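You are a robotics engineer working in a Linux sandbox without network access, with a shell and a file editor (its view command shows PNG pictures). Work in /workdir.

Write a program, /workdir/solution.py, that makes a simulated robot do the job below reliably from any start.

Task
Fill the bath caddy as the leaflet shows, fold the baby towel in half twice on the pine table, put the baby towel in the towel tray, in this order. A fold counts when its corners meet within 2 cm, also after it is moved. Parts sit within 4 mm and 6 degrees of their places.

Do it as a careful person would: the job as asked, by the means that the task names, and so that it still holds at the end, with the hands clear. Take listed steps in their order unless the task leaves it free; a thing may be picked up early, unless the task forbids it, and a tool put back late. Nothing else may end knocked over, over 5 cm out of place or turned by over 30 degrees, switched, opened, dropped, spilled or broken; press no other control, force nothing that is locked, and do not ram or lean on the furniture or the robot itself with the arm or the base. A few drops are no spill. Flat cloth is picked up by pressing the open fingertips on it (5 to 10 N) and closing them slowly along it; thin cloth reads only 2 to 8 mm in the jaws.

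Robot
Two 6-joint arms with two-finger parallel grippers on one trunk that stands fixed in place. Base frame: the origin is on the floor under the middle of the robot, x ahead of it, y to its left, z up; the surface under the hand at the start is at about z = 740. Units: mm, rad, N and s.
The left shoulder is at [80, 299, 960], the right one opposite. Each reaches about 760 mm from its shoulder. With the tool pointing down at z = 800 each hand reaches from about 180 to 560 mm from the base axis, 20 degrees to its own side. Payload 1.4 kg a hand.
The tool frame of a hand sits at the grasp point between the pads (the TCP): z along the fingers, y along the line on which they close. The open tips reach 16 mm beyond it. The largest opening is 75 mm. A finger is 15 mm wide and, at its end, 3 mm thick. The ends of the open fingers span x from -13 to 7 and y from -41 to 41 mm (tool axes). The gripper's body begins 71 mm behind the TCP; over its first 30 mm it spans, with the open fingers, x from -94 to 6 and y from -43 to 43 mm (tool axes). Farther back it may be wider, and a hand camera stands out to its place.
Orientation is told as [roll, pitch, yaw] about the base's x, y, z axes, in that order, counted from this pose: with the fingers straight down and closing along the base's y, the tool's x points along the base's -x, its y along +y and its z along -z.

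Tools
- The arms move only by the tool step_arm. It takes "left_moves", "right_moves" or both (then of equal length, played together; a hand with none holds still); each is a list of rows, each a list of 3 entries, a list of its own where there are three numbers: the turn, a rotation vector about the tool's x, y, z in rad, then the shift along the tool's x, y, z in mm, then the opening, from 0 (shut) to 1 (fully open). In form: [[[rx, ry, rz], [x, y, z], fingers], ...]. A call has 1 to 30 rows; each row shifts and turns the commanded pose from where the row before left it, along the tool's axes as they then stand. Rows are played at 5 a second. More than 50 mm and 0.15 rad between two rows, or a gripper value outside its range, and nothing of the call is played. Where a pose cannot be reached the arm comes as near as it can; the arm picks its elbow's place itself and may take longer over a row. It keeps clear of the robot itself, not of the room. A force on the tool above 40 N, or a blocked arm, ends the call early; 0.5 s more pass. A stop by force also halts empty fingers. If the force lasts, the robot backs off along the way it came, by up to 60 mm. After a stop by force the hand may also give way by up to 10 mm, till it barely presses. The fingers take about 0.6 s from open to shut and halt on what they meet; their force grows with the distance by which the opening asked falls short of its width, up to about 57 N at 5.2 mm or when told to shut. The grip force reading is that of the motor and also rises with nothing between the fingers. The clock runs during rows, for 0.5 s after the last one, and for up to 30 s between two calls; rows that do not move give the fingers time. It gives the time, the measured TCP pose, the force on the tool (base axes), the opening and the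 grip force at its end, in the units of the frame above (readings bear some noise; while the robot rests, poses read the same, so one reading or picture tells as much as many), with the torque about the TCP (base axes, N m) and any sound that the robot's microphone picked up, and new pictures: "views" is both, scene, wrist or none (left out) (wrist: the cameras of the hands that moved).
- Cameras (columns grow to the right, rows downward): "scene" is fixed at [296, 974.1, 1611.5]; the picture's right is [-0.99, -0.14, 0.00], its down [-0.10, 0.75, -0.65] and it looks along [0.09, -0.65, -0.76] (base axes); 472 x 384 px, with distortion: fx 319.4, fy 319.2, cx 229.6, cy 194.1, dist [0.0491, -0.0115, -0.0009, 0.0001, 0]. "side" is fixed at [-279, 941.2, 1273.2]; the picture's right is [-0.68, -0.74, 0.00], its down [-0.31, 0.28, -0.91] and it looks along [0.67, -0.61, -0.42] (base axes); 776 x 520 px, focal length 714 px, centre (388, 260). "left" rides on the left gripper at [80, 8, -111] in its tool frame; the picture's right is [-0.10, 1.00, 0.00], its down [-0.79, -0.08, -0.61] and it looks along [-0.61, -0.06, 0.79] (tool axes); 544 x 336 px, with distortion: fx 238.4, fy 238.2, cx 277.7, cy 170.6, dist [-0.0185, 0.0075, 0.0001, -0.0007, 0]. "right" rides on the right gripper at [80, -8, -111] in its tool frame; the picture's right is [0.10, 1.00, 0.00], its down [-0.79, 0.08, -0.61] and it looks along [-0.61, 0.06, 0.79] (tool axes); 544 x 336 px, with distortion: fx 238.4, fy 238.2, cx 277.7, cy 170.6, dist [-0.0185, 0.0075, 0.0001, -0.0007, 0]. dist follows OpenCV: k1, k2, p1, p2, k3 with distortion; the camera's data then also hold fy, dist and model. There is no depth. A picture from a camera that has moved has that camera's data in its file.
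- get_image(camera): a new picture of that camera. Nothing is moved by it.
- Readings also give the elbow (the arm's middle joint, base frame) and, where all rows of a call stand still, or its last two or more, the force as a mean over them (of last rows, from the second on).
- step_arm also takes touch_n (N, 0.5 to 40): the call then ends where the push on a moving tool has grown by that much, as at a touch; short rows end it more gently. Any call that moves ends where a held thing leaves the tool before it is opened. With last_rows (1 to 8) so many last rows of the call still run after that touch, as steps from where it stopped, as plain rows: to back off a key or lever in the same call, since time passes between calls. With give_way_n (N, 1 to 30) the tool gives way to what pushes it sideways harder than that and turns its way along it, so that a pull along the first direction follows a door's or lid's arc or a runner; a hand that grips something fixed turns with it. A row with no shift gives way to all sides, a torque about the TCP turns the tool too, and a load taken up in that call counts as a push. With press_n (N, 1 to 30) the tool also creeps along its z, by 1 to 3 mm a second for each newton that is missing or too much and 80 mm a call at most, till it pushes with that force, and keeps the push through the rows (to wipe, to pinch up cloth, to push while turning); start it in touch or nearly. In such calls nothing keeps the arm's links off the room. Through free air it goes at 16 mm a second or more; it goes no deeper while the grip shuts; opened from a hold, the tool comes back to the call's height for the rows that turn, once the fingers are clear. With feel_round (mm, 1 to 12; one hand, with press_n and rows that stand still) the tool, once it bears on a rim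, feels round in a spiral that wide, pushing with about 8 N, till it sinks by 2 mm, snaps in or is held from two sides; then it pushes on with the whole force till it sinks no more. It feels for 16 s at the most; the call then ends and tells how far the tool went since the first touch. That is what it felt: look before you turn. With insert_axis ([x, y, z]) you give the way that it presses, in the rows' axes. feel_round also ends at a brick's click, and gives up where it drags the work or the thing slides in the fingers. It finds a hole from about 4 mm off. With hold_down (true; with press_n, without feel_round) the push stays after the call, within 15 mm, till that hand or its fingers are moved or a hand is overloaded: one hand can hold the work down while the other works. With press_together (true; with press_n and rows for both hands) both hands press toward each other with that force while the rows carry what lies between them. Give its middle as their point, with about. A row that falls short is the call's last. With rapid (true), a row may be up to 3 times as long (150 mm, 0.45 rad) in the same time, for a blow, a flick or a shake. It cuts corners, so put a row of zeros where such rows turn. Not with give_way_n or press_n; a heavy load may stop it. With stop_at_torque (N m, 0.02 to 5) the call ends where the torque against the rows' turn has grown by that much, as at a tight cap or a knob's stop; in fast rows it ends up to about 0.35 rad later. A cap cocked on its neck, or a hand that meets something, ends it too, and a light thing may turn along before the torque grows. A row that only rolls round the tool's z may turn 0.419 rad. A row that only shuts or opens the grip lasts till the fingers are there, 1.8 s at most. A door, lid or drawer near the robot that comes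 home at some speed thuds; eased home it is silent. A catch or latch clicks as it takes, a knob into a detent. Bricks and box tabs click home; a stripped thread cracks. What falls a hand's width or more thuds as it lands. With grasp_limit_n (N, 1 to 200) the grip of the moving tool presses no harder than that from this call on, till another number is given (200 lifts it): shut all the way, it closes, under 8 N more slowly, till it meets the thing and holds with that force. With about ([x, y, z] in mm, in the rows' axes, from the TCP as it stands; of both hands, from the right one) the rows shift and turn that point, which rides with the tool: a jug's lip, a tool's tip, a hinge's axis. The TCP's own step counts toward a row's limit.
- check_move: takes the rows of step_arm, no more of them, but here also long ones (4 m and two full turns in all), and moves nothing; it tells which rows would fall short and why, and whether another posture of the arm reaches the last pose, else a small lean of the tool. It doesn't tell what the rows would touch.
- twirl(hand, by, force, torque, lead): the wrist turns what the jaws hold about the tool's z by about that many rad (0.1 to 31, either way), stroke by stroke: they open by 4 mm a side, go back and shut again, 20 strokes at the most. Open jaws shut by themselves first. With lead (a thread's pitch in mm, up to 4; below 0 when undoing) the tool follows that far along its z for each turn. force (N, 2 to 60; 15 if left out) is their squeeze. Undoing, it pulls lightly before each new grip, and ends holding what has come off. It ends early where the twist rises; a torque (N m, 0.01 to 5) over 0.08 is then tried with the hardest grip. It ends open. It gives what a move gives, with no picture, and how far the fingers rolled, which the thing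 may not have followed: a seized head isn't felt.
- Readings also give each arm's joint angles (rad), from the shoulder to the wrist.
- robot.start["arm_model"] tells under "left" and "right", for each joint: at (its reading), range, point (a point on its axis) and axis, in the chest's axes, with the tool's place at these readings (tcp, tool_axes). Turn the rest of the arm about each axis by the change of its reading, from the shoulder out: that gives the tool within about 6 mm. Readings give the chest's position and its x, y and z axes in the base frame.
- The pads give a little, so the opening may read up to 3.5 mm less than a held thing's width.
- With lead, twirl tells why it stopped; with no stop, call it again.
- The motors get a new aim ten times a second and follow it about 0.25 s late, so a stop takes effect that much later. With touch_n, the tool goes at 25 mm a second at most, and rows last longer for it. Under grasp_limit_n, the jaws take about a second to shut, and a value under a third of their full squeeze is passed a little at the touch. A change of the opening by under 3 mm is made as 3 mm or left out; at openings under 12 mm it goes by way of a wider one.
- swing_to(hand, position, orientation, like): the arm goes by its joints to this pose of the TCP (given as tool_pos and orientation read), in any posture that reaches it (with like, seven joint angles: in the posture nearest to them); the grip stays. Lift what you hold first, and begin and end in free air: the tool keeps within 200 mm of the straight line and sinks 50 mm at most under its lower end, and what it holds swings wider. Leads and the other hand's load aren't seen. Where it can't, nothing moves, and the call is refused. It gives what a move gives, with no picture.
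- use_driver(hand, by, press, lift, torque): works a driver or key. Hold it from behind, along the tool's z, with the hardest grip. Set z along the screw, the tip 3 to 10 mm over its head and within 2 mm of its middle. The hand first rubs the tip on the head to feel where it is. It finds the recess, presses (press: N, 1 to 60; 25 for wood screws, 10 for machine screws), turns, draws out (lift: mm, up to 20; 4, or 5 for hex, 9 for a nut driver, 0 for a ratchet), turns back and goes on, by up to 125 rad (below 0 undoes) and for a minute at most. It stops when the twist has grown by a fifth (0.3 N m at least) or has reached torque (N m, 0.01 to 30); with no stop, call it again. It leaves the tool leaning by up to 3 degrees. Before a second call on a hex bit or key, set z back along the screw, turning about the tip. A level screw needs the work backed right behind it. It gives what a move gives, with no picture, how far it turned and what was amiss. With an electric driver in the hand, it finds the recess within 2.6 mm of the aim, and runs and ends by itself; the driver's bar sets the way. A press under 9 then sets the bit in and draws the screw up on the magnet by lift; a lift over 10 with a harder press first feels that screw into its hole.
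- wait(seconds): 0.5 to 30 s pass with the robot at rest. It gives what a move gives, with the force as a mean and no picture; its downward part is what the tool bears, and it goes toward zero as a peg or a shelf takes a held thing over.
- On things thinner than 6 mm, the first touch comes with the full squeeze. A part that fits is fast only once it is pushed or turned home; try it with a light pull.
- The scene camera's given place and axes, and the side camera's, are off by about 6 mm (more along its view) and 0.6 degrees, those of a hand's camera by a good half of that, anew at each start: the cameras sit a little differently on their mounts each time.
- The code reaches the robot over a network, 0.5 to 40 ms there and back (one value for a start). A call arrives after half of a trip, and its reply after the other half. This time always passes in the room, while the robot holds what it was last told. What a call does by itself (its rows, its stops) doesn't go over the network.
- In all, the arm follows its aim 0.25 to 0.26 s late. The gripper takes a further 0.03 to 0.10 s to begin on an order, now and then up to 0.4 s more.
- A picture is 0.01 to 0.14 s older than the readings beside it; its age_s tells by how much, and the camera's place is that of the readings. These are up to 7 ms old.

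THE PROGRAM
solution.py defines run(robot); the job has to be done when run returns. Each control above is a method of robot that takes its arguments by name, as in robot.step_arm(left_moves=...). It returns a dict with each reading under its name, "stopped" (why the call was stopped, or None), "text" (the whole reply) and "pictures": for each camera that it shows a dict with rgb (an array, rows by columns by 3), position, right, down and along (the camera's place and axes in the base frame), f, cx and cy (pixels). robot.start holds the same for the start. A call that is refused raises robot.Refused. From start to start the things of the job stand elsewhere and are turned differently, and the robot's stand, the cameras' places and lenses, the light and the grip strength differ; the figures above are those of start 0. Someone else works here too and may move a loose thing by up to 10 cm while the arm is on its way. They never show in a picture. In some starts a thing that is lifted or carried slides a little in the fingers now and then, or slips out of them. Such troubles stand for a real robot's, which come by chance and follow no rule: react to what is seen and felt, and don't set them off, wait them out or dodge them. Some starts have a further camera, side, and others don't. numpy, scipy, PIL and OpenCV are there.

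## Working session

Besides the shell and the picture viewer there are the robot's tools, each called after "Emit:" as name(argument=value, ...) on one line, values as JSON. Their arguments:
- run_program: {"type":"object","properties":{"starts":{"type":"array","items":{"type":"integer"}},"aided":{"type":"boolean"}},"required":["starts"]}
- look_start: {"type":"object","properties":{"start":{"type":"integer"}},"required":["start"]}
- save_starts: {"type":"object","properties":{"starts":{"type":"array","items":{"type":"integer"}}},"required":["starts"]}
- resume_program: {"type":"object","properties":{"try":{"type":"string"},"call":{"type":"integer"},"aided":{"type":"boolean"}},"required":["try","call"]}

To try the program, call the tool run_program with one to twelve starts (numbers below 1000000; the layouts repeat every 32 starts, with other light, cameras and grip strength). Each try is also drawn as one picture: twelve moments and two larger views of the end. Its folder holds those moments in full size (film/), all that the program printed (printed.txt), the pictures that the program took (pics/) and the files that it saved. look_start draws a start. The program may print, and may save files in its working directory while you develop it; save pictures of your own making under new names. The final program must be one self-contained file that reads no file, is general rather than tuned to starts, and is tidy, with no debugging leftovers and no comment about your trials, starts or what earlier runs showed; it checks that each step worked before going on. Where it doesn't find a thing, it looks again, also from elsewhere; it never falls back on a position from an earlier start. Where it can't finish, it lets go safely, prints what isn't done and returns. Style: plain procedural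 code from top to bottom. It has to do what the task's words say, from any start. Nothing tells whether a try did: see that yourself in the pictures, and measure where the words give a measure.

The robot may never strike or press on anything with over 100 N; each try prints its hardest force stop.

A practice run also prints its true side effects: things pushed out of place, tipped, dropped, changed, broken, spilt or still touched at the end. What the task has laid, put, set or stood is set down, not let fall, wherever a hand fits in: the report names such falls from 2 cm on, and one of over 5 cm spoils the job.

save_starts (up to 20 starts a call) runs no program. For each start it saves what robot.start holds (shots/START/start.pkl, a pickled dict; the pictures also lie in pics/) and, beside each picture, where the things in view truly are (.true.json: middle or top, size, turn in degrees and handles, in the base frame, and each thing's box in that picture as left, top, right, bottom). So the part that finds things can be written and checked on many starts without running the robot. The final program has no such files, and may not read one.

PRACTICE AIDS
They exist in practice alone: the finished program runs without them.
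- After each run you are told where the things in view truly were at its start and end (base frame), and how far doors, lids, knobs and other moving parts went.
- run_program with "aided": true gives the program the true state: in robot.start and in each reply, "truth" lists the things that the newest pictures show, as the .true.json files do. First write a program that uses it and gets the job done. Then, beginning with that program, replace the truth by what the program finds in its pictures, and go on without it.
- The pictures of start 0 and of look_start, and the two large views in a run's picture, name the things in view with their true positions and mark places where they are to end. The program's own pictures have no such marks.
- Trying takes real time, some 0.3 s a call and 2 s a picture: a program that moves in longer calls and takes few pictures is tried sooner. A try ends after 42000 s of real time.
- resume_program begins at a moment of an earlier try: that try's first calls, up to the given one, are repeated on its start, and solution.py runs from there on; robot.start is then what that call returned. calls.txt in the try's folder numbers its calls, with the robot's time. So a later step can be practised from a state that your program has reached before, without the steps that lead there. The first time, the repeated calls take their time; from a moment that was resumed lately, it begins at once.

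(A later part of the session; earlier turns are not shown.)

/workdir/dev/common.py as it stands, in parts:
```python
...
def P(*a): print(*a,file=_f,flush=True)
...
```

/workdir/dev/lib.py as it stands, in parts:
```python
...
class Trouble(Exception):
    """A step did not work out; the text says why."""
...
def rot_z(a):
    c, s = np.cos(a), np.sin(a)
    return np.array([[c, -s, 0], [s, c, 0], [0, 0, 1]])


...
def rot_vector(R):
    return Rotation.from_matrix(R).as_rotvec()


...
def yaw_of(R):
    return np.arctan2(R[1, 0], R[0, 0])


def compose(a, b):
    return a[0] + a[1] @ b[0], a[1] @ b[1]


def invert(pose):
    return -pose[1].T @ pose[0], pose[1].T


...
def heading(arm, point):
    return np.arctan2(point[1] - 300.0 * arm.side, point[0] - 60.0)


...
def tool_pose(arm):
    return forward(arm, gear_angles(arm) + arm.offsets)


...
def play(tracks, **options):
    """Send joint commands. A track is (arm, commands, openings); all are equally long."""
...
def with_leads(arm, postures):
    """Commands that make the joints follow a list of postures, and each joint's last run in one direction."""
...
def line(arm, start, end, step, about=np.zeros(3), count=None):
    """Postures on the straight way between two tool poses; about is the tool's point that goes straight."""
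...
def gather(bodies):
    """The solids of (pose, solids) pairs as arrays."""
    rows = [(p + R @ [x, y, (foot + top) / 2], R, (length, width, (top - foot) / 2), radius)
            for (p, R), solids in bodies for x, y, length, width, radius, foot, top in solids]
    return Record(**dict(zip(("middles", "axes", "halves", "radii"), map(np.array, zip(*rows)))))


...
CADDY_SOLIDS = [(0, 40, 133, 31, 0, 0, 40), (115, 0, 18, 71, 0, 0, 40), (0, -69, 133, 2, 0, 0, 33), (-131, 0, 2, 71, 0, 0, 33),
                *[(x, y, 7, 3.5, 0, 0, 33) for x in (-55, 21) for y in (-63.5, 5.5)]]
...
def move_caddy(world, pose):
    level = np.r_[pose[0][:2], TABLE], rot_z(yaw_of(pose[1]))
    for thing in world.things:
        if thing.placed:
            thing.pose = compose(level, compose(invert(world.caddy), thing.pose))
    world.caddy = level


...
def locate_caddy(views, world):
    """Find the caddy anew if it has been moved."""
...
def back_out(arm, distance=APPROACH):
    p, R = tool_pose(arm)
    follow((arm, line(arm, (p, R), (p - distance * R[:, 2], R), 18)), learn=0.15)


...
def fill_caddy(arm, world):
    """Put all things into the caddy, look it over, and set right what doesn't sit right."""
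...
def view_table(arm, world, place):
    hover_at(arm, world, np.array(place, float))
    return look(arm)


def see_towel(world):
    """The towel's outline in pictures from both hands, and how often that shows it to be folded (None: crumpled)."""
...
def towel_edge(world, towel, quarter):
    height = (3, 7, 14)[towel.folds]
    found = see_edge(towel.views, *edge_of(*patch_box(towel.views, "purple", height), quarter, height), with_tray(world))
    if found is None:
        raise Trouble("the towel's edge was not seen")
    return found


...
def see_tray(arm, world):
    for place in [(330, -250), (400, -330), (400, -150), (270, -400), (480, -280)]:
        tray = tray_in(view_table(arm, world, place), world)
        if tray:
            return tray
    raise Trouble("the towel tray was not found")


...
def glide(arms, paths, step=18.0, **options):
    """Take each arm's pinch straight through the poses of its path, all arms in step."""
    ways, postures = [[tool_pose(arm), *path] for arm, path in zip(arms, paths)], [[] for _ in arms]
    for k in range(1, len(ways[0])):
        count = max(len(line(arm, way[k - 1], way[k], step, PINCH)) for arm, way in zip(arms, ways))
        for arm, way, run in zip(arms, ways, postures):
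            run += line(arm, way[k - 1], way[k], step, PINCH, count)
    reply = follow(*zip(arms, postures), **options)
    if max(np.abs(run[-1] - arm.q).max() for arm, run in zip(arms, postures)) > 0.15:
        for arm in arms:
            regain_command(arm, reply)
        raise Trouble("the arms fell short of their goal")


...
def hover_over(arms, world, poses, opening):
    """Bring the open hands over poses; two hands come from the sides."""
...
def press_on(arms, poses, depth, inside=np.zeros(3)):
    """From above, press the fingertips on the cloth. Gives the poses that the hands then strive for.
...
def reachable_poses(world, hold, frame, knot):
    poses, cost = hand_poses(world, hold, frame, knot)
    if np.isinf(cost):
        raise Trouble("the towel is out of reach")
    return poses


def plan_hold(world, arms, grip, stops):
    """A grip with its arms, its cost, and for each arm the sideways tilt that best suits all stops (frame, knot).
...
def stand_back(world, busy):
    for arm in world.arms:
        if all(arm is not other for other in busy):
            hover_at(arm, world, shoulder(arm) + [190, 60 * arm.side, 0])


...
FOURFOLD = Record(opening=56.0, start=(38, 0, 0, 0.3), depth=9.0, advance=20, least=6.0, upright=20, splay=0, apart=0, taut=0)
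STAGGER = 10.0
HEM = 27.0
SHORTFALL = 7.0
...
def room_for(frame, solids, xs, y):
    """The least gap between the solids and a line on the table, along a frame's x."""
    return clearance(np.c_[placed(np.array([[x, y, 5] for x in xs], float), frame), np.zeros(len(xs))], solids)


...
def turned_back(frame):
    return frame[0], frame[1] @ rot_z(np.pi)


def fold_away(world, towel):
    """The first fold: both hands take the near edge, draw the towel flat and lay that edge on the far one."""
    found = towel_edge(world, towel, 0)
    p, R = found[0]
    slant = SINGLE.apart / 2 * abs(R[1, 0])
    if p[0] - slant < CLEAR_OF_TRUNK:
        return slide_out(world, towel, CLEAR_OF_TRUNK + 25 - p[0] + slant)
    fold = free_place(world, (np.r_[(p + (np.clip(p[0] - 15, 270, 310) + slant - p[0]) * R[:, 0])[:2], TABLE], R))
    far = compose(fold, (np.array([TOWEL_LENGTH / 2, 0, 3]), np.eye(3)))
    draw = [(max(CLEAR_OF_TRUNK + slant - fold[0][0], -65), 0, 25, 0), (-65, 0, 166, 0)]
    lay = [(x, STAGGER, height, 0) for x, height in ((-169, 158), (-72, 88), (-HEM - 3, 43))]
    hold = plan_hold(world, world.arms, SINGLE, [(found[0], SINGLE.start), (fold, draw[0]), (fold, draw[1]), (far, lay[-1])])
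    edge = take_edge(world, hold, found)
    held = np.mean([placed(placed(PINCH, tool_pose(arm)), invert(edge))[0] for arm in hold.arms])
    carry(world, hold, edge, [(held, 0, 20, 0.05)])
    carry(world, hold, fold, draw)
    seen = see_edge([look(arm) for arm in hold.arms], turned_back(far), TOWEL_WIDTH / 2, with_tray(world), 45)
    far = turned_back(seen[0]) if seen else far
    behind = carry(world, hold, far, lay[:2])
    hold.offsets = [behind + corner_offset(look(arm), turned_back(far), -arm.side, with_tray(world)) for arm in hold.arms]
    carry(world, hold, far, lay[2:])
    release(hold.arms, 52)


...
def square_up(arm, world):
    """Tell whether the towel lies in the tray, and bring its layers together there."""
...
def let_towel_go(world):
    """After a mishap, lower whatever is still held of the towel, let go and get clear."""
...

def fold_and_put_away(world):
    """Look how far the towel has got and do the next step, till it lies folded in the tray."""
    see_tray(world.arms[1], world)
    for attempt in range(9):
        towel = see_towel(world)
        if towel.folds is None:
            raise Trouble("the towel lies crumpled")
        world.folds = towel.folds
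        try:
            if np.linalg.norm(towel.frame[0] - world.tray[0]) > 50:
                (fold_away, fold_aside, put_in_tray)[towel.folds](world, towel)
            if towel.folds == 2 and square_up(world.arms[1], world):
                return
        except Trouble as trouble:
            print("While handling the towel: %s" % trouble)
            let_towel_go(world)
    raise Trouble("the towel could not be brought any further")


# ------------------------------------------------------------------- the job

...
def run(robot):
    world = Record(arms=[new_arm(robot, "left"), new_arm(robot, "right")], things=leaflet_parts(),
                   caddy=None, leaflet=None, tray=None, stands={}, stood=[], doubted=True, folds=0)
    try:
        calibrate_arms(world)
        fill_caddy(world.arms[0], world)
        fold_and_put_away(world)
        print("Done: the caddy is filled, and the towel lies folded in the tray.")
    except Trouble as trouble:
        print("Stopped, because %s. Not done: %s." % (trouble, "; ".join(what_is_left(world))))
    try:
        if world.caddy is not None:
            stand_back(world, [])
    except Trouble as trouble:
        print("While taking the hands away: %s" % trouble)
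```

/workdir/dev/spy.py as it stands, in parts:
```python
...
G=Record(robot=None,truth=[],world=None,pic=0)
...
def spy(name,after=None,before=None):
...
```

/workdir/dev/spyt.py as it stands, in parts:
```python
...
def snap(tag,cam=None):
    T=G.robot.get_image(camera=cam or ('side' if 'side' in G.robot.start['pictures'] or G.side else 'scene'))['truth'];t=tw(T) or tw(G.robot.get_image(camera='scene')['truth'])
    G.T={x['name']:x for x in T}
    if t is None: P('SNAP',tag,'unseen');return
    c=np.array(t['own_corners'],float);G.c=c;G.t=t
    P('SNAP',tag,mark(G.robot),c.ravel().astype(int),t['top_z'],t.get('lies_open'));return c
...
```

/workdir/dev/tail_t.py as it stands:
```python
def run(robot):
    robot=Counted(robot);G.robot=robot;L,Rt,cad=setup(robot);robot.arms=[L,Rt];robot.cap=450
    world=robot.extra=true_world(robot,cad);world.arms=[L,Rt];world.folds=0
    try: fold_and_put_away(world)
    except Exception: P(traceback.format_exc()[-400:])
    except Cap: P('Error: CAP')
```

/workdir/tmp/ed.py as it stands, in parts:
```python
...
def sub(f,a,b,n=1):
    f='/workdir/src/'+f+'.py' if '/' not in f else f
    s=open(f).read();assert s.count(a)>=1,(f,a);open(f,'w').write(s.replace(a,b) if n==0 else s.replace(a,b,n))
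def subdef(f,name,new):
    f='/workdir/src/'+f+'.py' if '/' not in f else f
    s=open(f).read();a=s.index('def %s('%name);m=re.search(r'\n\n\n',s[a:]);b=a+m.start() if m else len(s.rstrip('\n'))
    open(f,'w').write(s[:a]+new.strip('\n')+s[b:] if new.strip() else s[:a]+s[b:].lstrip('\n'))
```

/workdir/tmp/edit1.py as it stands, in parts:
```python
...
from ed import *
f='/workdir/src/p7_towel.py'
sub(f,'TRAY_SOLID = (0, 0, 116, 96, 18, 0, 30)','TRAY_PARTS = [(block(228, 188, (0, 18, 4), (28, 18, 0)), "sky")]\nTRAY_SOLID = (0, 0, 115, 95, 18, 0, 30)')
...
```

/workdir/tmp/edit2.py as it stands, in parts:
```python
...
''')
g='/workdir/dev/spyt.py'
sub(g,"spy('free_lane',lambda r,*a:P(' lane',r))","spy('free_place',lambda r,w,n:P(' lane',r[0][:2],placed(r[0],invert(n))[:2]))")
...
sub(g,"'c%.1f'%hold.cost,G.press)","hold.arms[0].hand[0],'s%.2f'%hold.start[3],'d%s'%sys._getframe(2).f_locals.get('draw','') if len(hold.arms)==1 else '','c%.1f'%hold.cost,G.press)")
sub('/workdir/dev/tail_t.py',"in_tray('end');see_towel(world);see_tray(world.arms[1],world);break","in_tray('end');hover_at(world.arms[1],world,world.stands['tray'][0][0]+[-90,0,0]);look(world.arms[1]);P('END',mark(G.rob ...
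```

```bash
cd /workdir; cat dev/build.sh dev/common.py dev/spyt.py dev/tail_t.py dev/tail_all.py; cat tmp/gp.py tmp/ed.py; wc dev/spy.py
```

```text
#!/bin/bash
# build.sh [tail files...] : concatenates src parts and dev tails into solution.py
cd /workdir; cat src/p*.py "$@" > solution.py; python3 -c "import ast;ast.parse(open('/workdir/solution.py').read())"; cat src/p*.py > dev/lib.py

import pickle,time,sys,json
sys.path.insert(0,'/workdir/tmp')
np.set_printoptions(precision=1,suppress=True,linewidth=220)
_f=open('log.txt','w')
def P(*a): print(*a,file=_f,flush=True)
def TR(robot,cam='scene'):
    r=robot.get_image(camera=cam);return {t['name']:t for t in r['truth']}
def save_state(robot,L,Rt,extra=None):
    pickle.dump(([{k:v for k,v in vars(a).items() if k!='robot'} for a in(L,Rt)],extra),open('state.pkl','wb'))
def load_state(robot,path):
    d,extra=pickle.load(open(path,'rb'));[x.setdefault('tilt',np.eye(3)) for x in d];return Record(robot=robot,**d[0]),Record(robot=robot,**d[1]),extra
def setup(robot):
    L,Rt=new_arm(robot,'left'),new_arm(robot,'right')
    swing(Rt,motors_for(Rt,[300,-330,1000],tool_axes(0,.1)))
    cad=find_caddy(L);cad=calibrate(L,cad,[100,100,300],8)
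    swing(L,motors_for(L,[200,600,1000],tool_axes(1.1,0)))
    c2=calibrate(Rt,cad,[.5,.5,2],7)
    swing(Rt,motors_for(Rt,[300,-330,1000],tool_axes(0,.1)))
    return L,Rt,cad
def corners(robot,cam='side'):
    t=TR(robot,cam)['baby towel'];return np.array(t['own_corners'],float)
def jac(arm):
    p,R,points,axes=chain(arm,arm.q);return np.vstack([np.cross(axes,p-points).T,axes.T])
class Cap(BaseException): pass
class Counted:
    cap=1e9
    def __init__(s,r,n=0): s.r=r;s.n=n;s.start=r.start;s.Refused=r.Refused;s.arms=None;s.extra=None
    def __getattr__(s,k):
        f=getattr(s.r,k)
        def g(**kw):
            if s.n>s.cap: raise Cap()
            s.n+=1;s.last=f(**kw);return s.last
        return g
def mark(robot):
    pickle.dump(([{k:v for k,v in vars(a).items() if k!='robot'} for a in robot.arms],Record(**{k:v for k,v in vars(robot.extra).items() if k!='arms'})),open('state%d.pkl'%robot.n,'wb'));return robot.n
def resume(robot,run,n):
    import os
    robot=Counted(robot,n);f='/workdir/runs/%s/state%d.pkl'%(run,n)
    L,Rt,robot.extra=load_state(robot,f if os.path.exists(f) else '/workdir/runs/%s/state.pkl'%run);robot.arms=[L,Rt];return robot,L,Rt

# ---- dev logging for the towel
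import functools,traceback
G.last=None;G.keep=True
def tw(T): return next((t for t in T if t['name']=='baby towel'),None)
def snap(tag,cam=None):
    T=G.robot.get_image(camera=cam or ('side' if 'side' in G.robot.start['pictures'] or G.side else 'scene'))['truth'];t=tw(T) or tw(G.robot.get_image(camera='scene')['truth'])
    G.T={x['name']:x for x in T}
    if t is None: P('SNAP',tag,'unseen');return
    c=np.array(t['own_corners'],float);G.c=c;G.t=t
    P('SNAP',tag,mark(G.robot),c.ravel().astype(int),t['top_z'],t.get('lies_open'));return c
G.side=False
def _edge(r,views,edge,half,*a):
    t=tw(G.truth)
    if r is None or t is None: P(' EDGE',G.robot.n,None if r is None else (r[0][0],r[1]));return
    (p,R),h=r;c=placed(np.array(t['own_corners'],float),invert((p,R)))
    P(' EDGE',G.robot.n,p[:2],'yaw %.1f half %.1f'%(np.degrees(wrap(yaw_of(R),np.pi/2)),h),'moved',placed(p,invert(edge))[:2],'true',[(k,int(round(x[0])),int(round(x[1]))) for k,x in enumerate(c) if abs(x[0])<50])
spy('see_edge',_edge)
spy('see_towel',lambda r,*a:P(' BOX',G.robot.n,r.frame[0][:2],'%.1f'%np.degrees(yaw_of(r.frame[1])),r.size,r.folds))
def _tray(r,*a):
    t=next((t for t in G.truth if t['name']=='towel tray'),None)
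    if t and 'top' not in t: P(t);t['top']=t['centre']
    if t and not hasattr(G,'tray0'): G.tray0=np.array(t['top'],float)
    P('TRAY',G.robot.n,r[0][:2],'yaw %.1f'%np.degrees(yaw_of(r[1])),t and (r[0][:2]-t['top'][:2],round(np.degrees(wrap(yaw_of(r[1])-np.radians(t['yaw']+90),np.pi)),1)))
spy('tray_in',lambda r,*a:_tray(r) if r else P('TRAY none',G.robot.n))
def _press(r,arms,poses,d): G.press=[(a.hand[0],-miss(a,*p,PINCH),p[1][:2,2]*100) for a,p in zip(arms,poses)]
spy('press_on',lambda r,arms,poses,d,inside=0:(_press(r,arms,poses,d),np.any(inside) and P('TUCK',np.linalg.norm(inside))))
def _take(r,world,hold,*a): P(' GRIP',G.robot.n,[a.width for a in hold.arms],np.round(hold.asides,2).tolist(),hold.arms[0].hand[0],'s%.2f'%hold.start[3],'d%s'%sys._getframe(2).f_locals.get('draw','') if len(hold.arms)==1 else '','c%.1f'%hold.cost,G.press);snap('grip')
spy('take_edge',_take)
spy('release',None,lambda arms,o:P(' pre',mark(G.robot)))
def _glide(r,arms,paths,**k): G.last=[(a.hand[0],a.width,-miss(a,*path[-1],PINCH),path[-1][1][:2,2]*100) for a,path in zip(arms,paths)]
spy('glide',_glide)
def _carry(r,*a,**k): P(' CARRY',G.robot.n,G.last);snap('carry')
G.quiet=False
spy('carry',lambda r,*a,**k:None if G.quiet else _carry(r))
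spy('free_place',lambda r,w,n:P(' lane',r[0][:2],placed(r[0],invert(n))[:2]))
def rel(tag):
    c=snap(tag);e=c[0]-c[3] if tag=='flat' else None
    P('REL',tag,((c[:3]-c[3])[:,:2]).ravel().astype(int) if tag!='fold1' else np.r_[(c[0]-c[3])[:2],(c[1]-c[2])[:2]].astype(int),'z',(c[:,2]-740).astype(int),'max %.0f'%(max(np.linalg.norm((a-b)[:2]) for a in c for b in c) if tag!='fold1' else max(np.linalg.norm((c[0]-c[3])[:2]),np.linalg.norm((c[1]-c[2])[:2]))))
def true_world(robot,cad):
    T=robot.get_image(camera='scene')['truth'];things=leaflet_parts();N={'soap':'baby soap','duck':'little duck','thermometer':'bath thermometer','hairbrush':'baby hairbrush'}
    divs=[t for t in T if t['name']=='caddy divider'];D={t['name']:t for t in T}
    for th in things:
        t=(divs.pop() if divs else None) if 'divider' in th.name else D.get(N.get(th.name,th.name))
        if t:
            R=rot_z(np.radians(t['yaw']));th.pose=(np.array([*t['centre'][:2],t['foot_top_z'][0]],float)-(R[:,0]*3 if 'brush' in th.name else 0),R)
    return Record(caddy=cad,things=things,leaflet=None,stands={t.name:(t.pose,[t.stand]) for t in things if t.stand and t.pose},doubted=False,tray=None,stood=[])
def auto(robot,table):
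    p=np.r_[robot.start['left_tool_pos'],robot.start['right_tool_pos']];best=None
    for run,n in table:
        r,L,Rt=resume(robot,run,n);d=np.linalg.norm(np.r_[forward(as_drawn(L),L.q)[0],forward(as_drawn(Rt),Rt.q)[0]]-p)
        if best is None or d<best[0]: best=(d,r,L,Rt,run,n)
    P('resumed',round(best[0],1),best[4:]);G.robot=best[1];G.side=True
    try: G.robot.get_image(camera='side')
    except Exception: G.side=False
    G.robot.extra.arms=list(best[2:4]);G.keep=True
    return best[1:4]
def in_tray(tag):
    T=G.robot.get_image(camera='scene')['truth'];trs=[x for x in T if x['name']=='towel tray'] or [G.T.get('towel tray')];tr=trs[0];t=G.t
    if tr is None: return P('notray')
    at=np.array(tr.get('top') or tr['centre'],float);yaw=tr['yaw']+90
    F=(at,rot_z(wrap(np.radians(yaw),np.pi)));b=placed(np.array(t['corners'],float),invert(F));c=placed(G.c,invert(F))
    P('TRAYFIT',tag,'box',b[:,:2].min(0).astype(int),b[:,:2].max(0).astype(int),'centre',placed(np.array(t['centre']),invert(F)).astype(int),'rel',(c[:3]-c[3])[:,:2].astype(int).ravel(),'tray moved',(at-G.tray0)[:2],'' if 'top' in tr else trs)
def _stage(k):
    def before(world,towel): P('STAGE',k,mark(G.robot));G.n0=G.robot.n
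    def after(r,world,towel):
        rel(['fold1','fold2','tray'][k])
        if k==2: in_tray('end');P('INTRAY',mark(G.robot))
    spy(['fold_away','fold_aside','put_in_tray'][k],after,before)
for k in range(3): _stage(k)
spy('see_in_tray',lambda r,*a:P('ENDS',G.robot.n,np.round([r or 0],1)))
spy('stroke_top',lambda r,*a:(P(' stroke',G.stroke),rel('jog'),in_tray('jog')))
spy('let_towel_go',lambda r,w:snap('after'),lambda w:(P('TROUBLE',G.robot.n,sys.exc_info()[1]),snap('trouble')))
spy('fold_and_put_away',None,lambda w:(setattr(G,'thing',None),snap('flat')))
spy('release',None,lambda *a:setattr(G,'stroke',G.last))
spy('corner_offset',lambda r,view,edge,side,s:tw(G.truth) and P(' CORNER',G.robot.n,r[:2],min((((np.array(c)-placed(np.array([0,side*130,0]),edge)-r)[:2]) for c in tw(G.truth)['own_corners']),key=np.linalg.norm)))
def variant(table):
    f='/workdir/tmp/variant.txt';k=int(open(f).read());open(f,'w').write(str(k+1));P('VARIANT',table[k%len(table)]);return table[k%len(table)]

def run(robot):
    robot=Counted(robot);G.robot=robot;L,Rt,cad=setup(robot);robot.arms=[L,Rt];robot.cap=450
    world=robot.extra=true_world(robot,cad);world.arms=[L,Rt];world.folds=0
    try: fold_and_put_away(world)
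    except Exception: P(traceback.format_exc()[-400:])
    except Cap: P('Error: CAP')

def _begin(world): G.robot.arms=world.arms;G.robot.extra=world
spy('calibrate_arms',None,_begin)
def _filled(*a):
    G.truth=G.robot.get_image(camera='scene').get('truth',[])
    for t in G.robot.extra.things: P('END',t.name,t.placed,in_caddy_true(t))
spy('fill_caddy',_filled)
_run=run
def run(robot):
    robot=G.robot=Counted(robot);robot.cap=1500
    try: _run(robot)
    except Exception: P(traceback.format_exc()[-600:])
    except Cap: P('Error: CAP')
    robot.cap=1e9;P('OVER',robot.n)
from data import *
import json
for s in range(32):
    T={}
    for f in glob.glob('/workdir/shots/%d/pics/*.true.json'%s):
        d=json.load(open(f));d=d if isinstance(d,list) else d.get('things',d)
        for t in d: T.setdefault(t['name'],t)
    P=poses(s);c=np.array(T['baby towel']['own_corners'],float)
    def gaps(a,b,solid):
        pts=np.linspace(a,b,60);g=[clearance(np.array([[*p,0]]),gather([solid])) for p in pts];k=int(np.argmin(g));return '%4.0f@%3.0f'%(g[k],np.linalg.norm(pts[k]-a))
    th=leaflet_parts();tr=T['towel tray'];at=tr.get('top') or tr['centre']
    print(s,'caddy',gaps(c[0],c[3],(P['caddy'],[(0,0,133,71,0,0,40)])),'block',gaps(c[0],c[3],(P['brush'],[th[9].stand])),'tray',gaps(c[1],c[2],((np.array([at[0],at[1],740.]),rot_z(np.radians(tr['yaw']+90))),[TRAY_SOLID])),'c0',c[0].astype(int),'c3',c[3].astype(int),'caddy',P['caddy'][0][:2].astype(int),round(np.degrees(yaw_of(P['caddy'][1]))),'tray',at[:2],tr['yaw']+90)

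import re
def sub(f,a,b,n=1):
    f='/workdir/src/'+f+'.py' if '/' not in f else f
    s=open(f).read();assert s.count(a)>=1,(f,a);open(f,'w').write(s.replace(a,b) if n==0 else s.replace(a,b,n))
def subdef(f,name,new):
    f='/workdir/src/'+f+'.py' if '/' not in f else f
    s=open(f).read();a=s.index('def %s('%name);m=re.search(r'\n\n\n',s[a:]);b=a+m.start() if m else len(s.rstrip('\n'))
    open(f,'w').write(s[:a]+new.strip('\n')+s[b:] if new.strip() else s[:a]+s[b:].lstrip('\n'))
  91  346 5904 dev/spy.py
```

```bash
cd /workdir/tmp; python3 gp.py | awk '{ if ($3+0<12 || $0 ~ /block +-?[0-9]@/ ) print }' | cut -c1-150; cat ../dev/spy.py | head -40
```

```text
1 caddy   -3@199 block    4@ 23 tray   85@ 86 c0 [269 186 743] c3 [604 191 743] caddy [515 324] -81 tray [474.0, -237.0] 3.0
3 caddy    3@339 block  150@167 tray   78@188 c0 [257  74 743] c3 [596  87 746] caddy [525 221] -88 tray [447.0, -371.0] 37.0
4 caddy   27@337 block   -4@ 17 tray   77@313 c0 [225 191 748] c3 [561 172 743] caddy [539 335] -95 tray [491.0, -267.0] 33.0
5 caddy   -3@119 block   33@ 28 tray  109@251 c0 [289 198 743] c3 [623 194 743] caddy [469 328] -89 tray [469.0, -257.0] 10.0
18 caddy    4@333 block   19@  0 tray   38@234 c0 [211 279 743] c3 [550 279 743] caddy [492 425] -98 tray [381.0, -110.0] 14.0
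23 caddy    2@252 block   25@ 63 tray   57@ 97 c0 [274 176 743] c3 [612 183 743] caddy [455 316] -90 tray [462.0, -248.0] -19.0
25 caddy   48@167 block    7@ 23 tray   33@ 40 c0 [223 182 743] c3 [562 170 743] caddy [460 357] -90 tray [354.0, -211.0] -6.0
26 caddy    3@281 block   59@ 80 tray   98@171 c0 [246 236 743] c3 [584 243 743] caddy [461 380] -92 tray [490.0, -232.0] -30.0
30 caddy    3@322 block   57@ 75 tray   97@114 c0 [298 116 743] c3 [636 143 743] caddy [547 278] -90 tray [545.0, -323.0] -8.0

# ---- dev logging by wrapping
import functools,traceback
NAMES={'first divider':'caddy divider','second divider':'caddy divider','soap':'baby soap','duck':'little duck','thermometer':'bath thermometer','hairbrush':'baby hairbrush'}
G=Record(robot=None,truth=[],world=None,pic=0)
def true_of(thing,near=None):
    c=[t for t in G.truth if t['name']==NAMES.get(thing.name,thing.name)]
    if not c: return None
    return min(c,key=lambda t:np.linalg.norm(np.array(t['centre'])-near)) if near is not None else c[0]
def centre_of(thing):
    pts=np.vstack([p for p,_ in thing.parts]);c=pts.max(0)/2+(0.5 if 'jar' in thing.name else -.5 if 'brush' in thing.name else .2 if 'divider' in thing.name else 0)
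    return c*[0,0,1]+([3,0,0] if 'brush' in thing.name else 0)
def err(thing,pose):
    if pose is None: return 'None'
    c=placed(centre_of(thing),pose);t=true_of(thing,c)
    if t is None: return 'notruth'
    e=c-t['centre'];s='e%.0f,%.0f,%.0f'%tuple(e)
    if thing.alike<3: s+=' y%.0f'%np.degrees(wrap(yaw_of(pose[1])-np.radians(t['yaw']),2*np.pi/thing.alike))
    return s+' t%.0f/%s'%(np.degrees(np.arccos(min(pose[1][2,2],1))),t.get('tilt'))
def in_caddy_true(thing):
    c=[t for t in G.truth if t['name']=='bath caddy']
    if not c: return 'nocaddy'
    c=c[0];cp=(np.array([*c['centre'][:2],740.]),rot_z(np.radians(c['yaw'])));pl=place_of(cp,thing);w=placed(centre_of(thing),pl);t=true_of(thing,w)
    if t is None: return 'unseen'
    return 'TRUE off %s yaw %.0f tilt %s'%((t['centre']-w)@cp[1],np.degrees(wrap(np.radians(t['yaw']-c['yaw']),2*np.pi/thing.alike)) if thing.alike<3 else 0,t.get('tilt'))
def spy(name,after=None,before=None):
    f=globals()[name]
    @functools.wraps(f)
    def g(*a,**k):
        if before: before(*a,**k)
        r=f(*a,**k)
        if after: after(r,*a,**k)
        return r
    globals()[name]=g
LASTFIT=[]
def _look(r,arm):
    G.truth=G.robot.last.get('truth',[]);G.view=r;r.n=G.robot.n
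    if KEEP: pickle.dump((pack(r),G.truth),open('v%d.pkl'%r.n,'wb'))
KEEP=True
def pack(v):
```

```bash
cd /workdir; grep -n "^def " src/p2_cam.py src/p3_see.py; sed -n '/^def from_above/,/^$/p;/^def look/,/^$/p;/^def fit_caddy/,/^$/p' src/p2_cam.py src/p3_see.py
```

```text
src/p2_cam.py:4:def view_of(picture):
src/p2_cam.py:13:def project(view, points, pose=None):
src/p2_cam.py:27:def on_level(view, pixels, z):
src/p2_cam.py:35:def sample(image, pixels):
src/p2_cam.py:42:def in_sight(view, pixels, border=3):
src/p2_cam.py:49:def from_above(view, image, centre, size, z, scale):
src/p2_cam.py:56:def gripper_mask(rgb):
src/p2_cam.py:67:def look(arm):
src/p2_cam.py:77:def shifted(pose, change):
src/p2_cam.py:82:def robust_step(J, residuals, scale, prior, prior_offset, worth=1.0):
src/p2_cam.py:92:def strongest(profiles, offsets):
src/p2_cam.py:107:def caddy_edges():
src/p2_cam.py:129:def fit_caddy(view, pose, spread, searches, screens=None):
src/p2_cam.py:163:def caddy_candidates(view, centre, size, yaws):
src/p2_cam.py:185:def search_caddy(view, centre, size, yaws, spread):
src/p2_cam.py:194:def solve_calibration(arm, shots, caddy, caddy_spread):
src/p2_cam.py:219:def calibration_postures(arm, caddy, count):
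src/p2_cam.py:242:def calibrate(arm, caddy, caddy_spread, count):
src/p2_cam.py:262:def find_caddy(arm):
src/p3_see.py:11:def ramp(values, middle, width):
src/p3_see.py:15:def balance(view):
src/p3_see.py:28:def colour_map(view, colours, roughly=False):
src/p3_see.py:44:def turned(*rings, sides=28):
src/p3_see.py:50:def oval(centre, radii):
src/p3_see.py:55:def block(length, width, *rings):
src/p3_see.py:63:def plate(length, width, height):
src/p3_see.py:67:def facing(view, parts, pose):
src/p3_see.py:77:def hulls(view, parts, pose):
src/p3_see.py:87:def silhouette(view, parts, pose, grow=0):
src/p3_see.py:94:def outline(view, parts, pose, screens):
src/p3_see.py:117:def find_edges(view, colours, pixels, outward, search):
src/p3_see.py:135:def freedom(pose, shifts, turns, frame=None):
src/p3_see.py:142:def fit_outline(views, parts, pose, ways, screens, searches=(8, 5, 3, 2, 2), sheen=0.1):
def from_above(view, image, centre, size, z, scale):
    """The image as a map of the level z (rows along y, columns along x), and where that is in sight."""
    x, y = np.meshgrid(*(centre[k] + (np.arange(int(size[k] / scale)) - (int(size[k] / scale) - 1) / 2) * scale for k in (0, 1)))
    pixels = project(view, np.stack([x, y, np.full_like(x, z)], -1)).reshape(*x.shape, 2)
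    return sample(image, pixels), in_sight(view, pixels, 1)

def look(arm):
    """A new picture of the hand's camera, with its calibrated pose."""
    take_readings(arm, arm.robot.wait(seconds=0.5))
    view = view_of(arm.robot.get_image(camera=arm.hand)["pictures"][arm.hand])
    view.angles, view.tool = gear_angles(arm), tool_pose(arm)
    view.p, view.R = view.tool[0] + view.tool[1] @ arm.mount[0], view.tool[1] @ arm.mount[1]
    view.hidden = gripper_mask(view.rgb)
    return balance(view)

def fit_caddy(view, pose, spread, searches, screens=None):
    """Fit the caddy's edges from a guess of its pose, whose six errors are about spread (mm, mrad).
    Gives the pose, the share of the edges in sight that agree, their number and the fit's information."""
    points, bright, low_wall = CADDY_EDGES
    image = cv2.GaussianBlur(view.rgb.min(2).astype(np.float32), (0, 0), 0.7)
    prior = np.diag(np.r_[1 / np.square(spread), 6.0])
    change = np.zeros(7)
    for search in searches:
        p, R = shifted(pose, change)
        world, toward = points @ R.T + p, bright @ R.T
        pixels = project(view, world)
        along = project(view, world + 0.2 * np.cross(toward, R[:, 2])) - pixels
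        along /= np.linalg.norm(along, axis=1)[:, None] + 1e-9
        normal = np.c_[-along[:, 1], along[:, 0]]
        normal *= np.sign(((project(view, world + 0.2 * toward) - pixels) * normal).sum(1))[:, None]
        offsets = np.arange(-search - 1, search + 1.01, 0.25)
        spots = pixels[:, None] + offsets[:, None] * normal[:, None]
        profiles = sum(sample(image, spots + k * along[:, None]) for k in (-1, 0, 1)) / 3
        found, contrast = strongest(profiles[:, 8:] - profiles[:, :-8], offsets[4:-4])
        seen = in_sight(view, pixels, 5) & ~screened(view.p, world, screens) & (~low_wall | (((view.p - world) * toward).sum(1) > 0))
        good = seen & (contrast > 12)
        if good.sum() < 25:
            return pose, 0.0, 0, np.zeros((6, 6))
        columns = [((project(view, points[good] @ Rk.T + pk) - pixels[good]) * normal[good]).sum(1) / 0.05
                   for pk, Rk in (shifted(pose, change + 0.05 * e) for e in np.eye(7)[:6])]
        J = np.column_stack(columns + [np.ones(good.sum())])
        step, information = robust_step(J, change[6] - found[good], max(search / 4, 0.4), prior, change)
        residuals = change[6] - found[good] + J @ step
        change += step
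    information = information[:6, :6] - np.outer(information[:6, 6], information[6, :6]) / (information[6, 6] + 6)
    agree = int((np.abs(residuals) < 0.7).sum())
    return shifted(pose, change), agree / seen.sum(), agree, information
```

```bash
cd /workdir/tmp; python3 gp.py | awk '{for(i=1;i<=NF;i++) if($i=="tray"){printf "%s:%s ", $1, $(i+1)+0; break}}'; echo; cat > e1.py <<'EOF'
from ed import *
sub('p7_towel','''    if max(np.abs(run[-1] - arm.q).max() for arm, run in zip(arms, postures)) > 0.15:
''','''    gaps = [compose(invert(path[-1]), tool_pose(arm)) for arm, path in zip(arms, paths)]
    if any(np.linalg.norm(p) + 150 * np.linalg.norm(rot_vector(R)) > 45 for p, R in gaps):
''')
sub('p7_towel','''STAGGER = 10.0
''','''WEDGE = Record(opening=14.0, start=(-6, 0, 0, 0.45), depth=9.0, upright=12, splay=0, apart=0, taut=0)
STAGGER = 10.0
''')
sub('p7_towel','''def fold_away(world, towel):
    """The first fold: both hands take the near edge, draw the towel flat and lay that edge on the far one."""
''','''def push_off(arm, world, frame):
    """Pin the hem with one finger, and with the other push away what stands at a frame's origin, along its x."""
    hold = plan_hold(world, [arm], WEDGE, [(frame, WEDGE.start)])
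    if np.isinf(hold.cost):
        raise Trouble("the towel's hem is out of reach")
    poses = reachable_poses(world, hold, frame, hold.start)
    stand_back(world, [arm])
    hover_over([arm], world, [(p - 30 * frame[1][:, 0], R) for p, R in poses], hold.opening)
    p, R = press_on([arm], poses, hold.depth, -12 * frame[1][:, 0])[0]
    openings = np.linspace(hold.opening, 48, 7)[1:]
    way = R[:, 1] * np.sign(R[2, 1]) * (openings[-1] - hold.opening) / 2
    play([(arm, with_leads(arm, line(arm, (p, R), (p + way, R), 1, count=6))[0], openings / 75)])
    back_out(arm, 90)


def make_room(world, towel):
    """Whatever stands on the towel's left hem would be dragged along, so it is pushed off. Tells whether that was needed."""
    (edge, half), arm = towel_edge(world, towel, 3), world.arms[0]
    ys = np.arange(12 - half, half - 12, 4)
    crowd = [(world.caddy, CADDY_SOLIDS), *world.stands.values()]
    gaps, pose = min(((np.array([room_for(edge, gather([body]), [0], y) for y in ys]), body[0]) for body in crowd), key=lambda item: item[0].min())
    if gaps.min() > 4 or world.pushes > 3:
        return False
    world.pushes += 1
    y = np.average(ys, weights=np.exp(-gaps / 2.5))
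    push_off(arm, world, turned_back(compose(edge, (np.array([-np.interp(y, ys, gaps), y, 0]), np.eye(3)))))
    pushed = (-22 * edge[1][:, 0], np.eye(3))
    if pose is world.caddy:
        move_caddy(world, compose(pushed, pose))
        locate_caddy([view_table(arm, world, (pose[0] - 110 * rot_z(heading(arm, pose[0]))[:, 0])[:2])], world)
        fill_caddy(arm, world)
    else:
        world.stands = {name: (compose(pushed, at) if np.linalg.norm(at[0] - pose[0]) < 70 else at, solids) for name, (at, solids) in world.stands.items()}
    return True


def fold_away(world, towel):
    """The first fold: both hands take the near edge, draw the towel flat and lay that edge on the far one."""
    if make_room(world, towel):
        return None
''')
subdef('p7_towel','fold_and_put_away','''
def fold_and_put_away(world):
    """Look how far the towel has got and do the next step, till it lies folded in the tray."""
    see_tray(world.arms[1], world)
    for attempt in range(12):
        towel = see_towel(world)
        away = np.linalg.norm(towel.frame[0] - world.tray[0]) > 50
        if away and towel.folds is None:
            raise Trouble("the towel lies crumpled")
        try:
            if away:
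                world.folds = towel.folds
                (fold_away, fold_aside, put_in_tray)[towel.folds](world, towel)
            if world.folds == 2 and square_up(world.arms[1], world):
                return
        except Trouble as trouble:
            print("While handling the towel: %s" % trouble)
            let_towel_go(world)
    raise Trouble("the towel could not be brought any further")
''')
sub('p8_run','folds=0)','folds=0, pushes=0)')
sub('/workdir/dev/tail_t.py','world.folds=0','world.folds=0;world.pushes=0\n    globals()["fill_caddy"]=lambda *a:None')
open('/workdir/dev/spyt.py','a').write('''
def _bodies(tag):
    snap(tag);T={x['name']:x for x in G.robot.get_image(camera='scene')['truth']}
    P(' BODIES',[(k,np.round(v.get('centre') or v.get('top'),0)[:2].tolist(),v.get('yaw')) for k,v in T.items() if k=='bath caddy' or 'block' in k or 'brush' in k])
spy('push_off',lambda r,a,w,f:(P(' PUSHED',G.press),_bodies('pushed')),lambda a,w,f:(P('PUSH',G.robot.n,f[0]),_bodies('push')))
spy('make_room',lambda r,w,t:r and P(' caddy now',w.caddy[0][:2],round(np.degrees(yaw_of(w.caddy[1])),1)))
''')
EOF
python3 e1.py; cd ..; dev/build.sh dev/common.py dev/spy.py dev/spyt.py dev/tail_t.py; sed -n 40,91p dev/spy.py | cut -c1-220 | grep -n "spy(" | cut -c1-90
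```

```text
0:63 1:85 2:39 3:78 4:77 5:109 6:86 7:58 8:23 9:79 10:18 11:87 12:30 13:59 14:22 15:33 16:34 17:88 18:38 19:38 20:69 21:32 22:30 23:57 24:102 25:33 26:98 27:101 28:75 29:30 30:97 31:85 
3:spy('look',_look)
4:spy('fit_outline',lambda r,*a,**k:LASTFIT.append('s%.2f n%d'%r[1:]))
5:spy('fit_caddy',lambda r,*a,**k:LASTFIT.append('cs%.2f n%d'%r[1:3]))
10:spy('refit',_refit)
11:spy('see_in_hand',lambda r,view,world,thing,grasp,held:P('  SLID' if r[1] else '  hand'
12:spy('likeliest_error',lambda r,ray,misses,rim:P('  AIM',r,len(misses)) if misses else N
14:spy('sink',lambda r,arm,p,R,about,depth:P('  SINK',G.robot.n,'h %.1f'%(depth-1+r[2]),'m
15:spy('see_caddy',lambda r,view,world,caddy,*a:P('  caddy',LASTFIT[-1],(r[0]-caddy[0],rot
16:spy('move',lambda r,arm,p,R,back=None,**k:P('  move',G.robot.n,r) if back is not None a
19:spy('next_move',_nm)
20:spy('pick_up',lambda r,arm,world,thing,grasp:P(' picked',G.robot.n,r is not None,'w',ar
21:spy('let_go',None,lambda arm,world,thing,grasp:P(' letgo',G.robot.n,'z %.1f'%(thing.pos
22:spy('sits_right',lambda r,views,world,thing:P(' SITS' if len(views)==1 else ' FINAL',G.
26:spy('survey',_survey)
27:spy('fill_in',None,lambda arm,world,thing:P('==',thing.name,'mark',mark(G.robot)))
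50:spy('recover',None,lambda arm,world:P('RECOVER',G.robot.n,G.thing.name,str(sys.exc_info
52:spy('regain_command',None,lambda arm,reply:P('REGAIN',G.robot.n,arm.hand,reply['stopped
```

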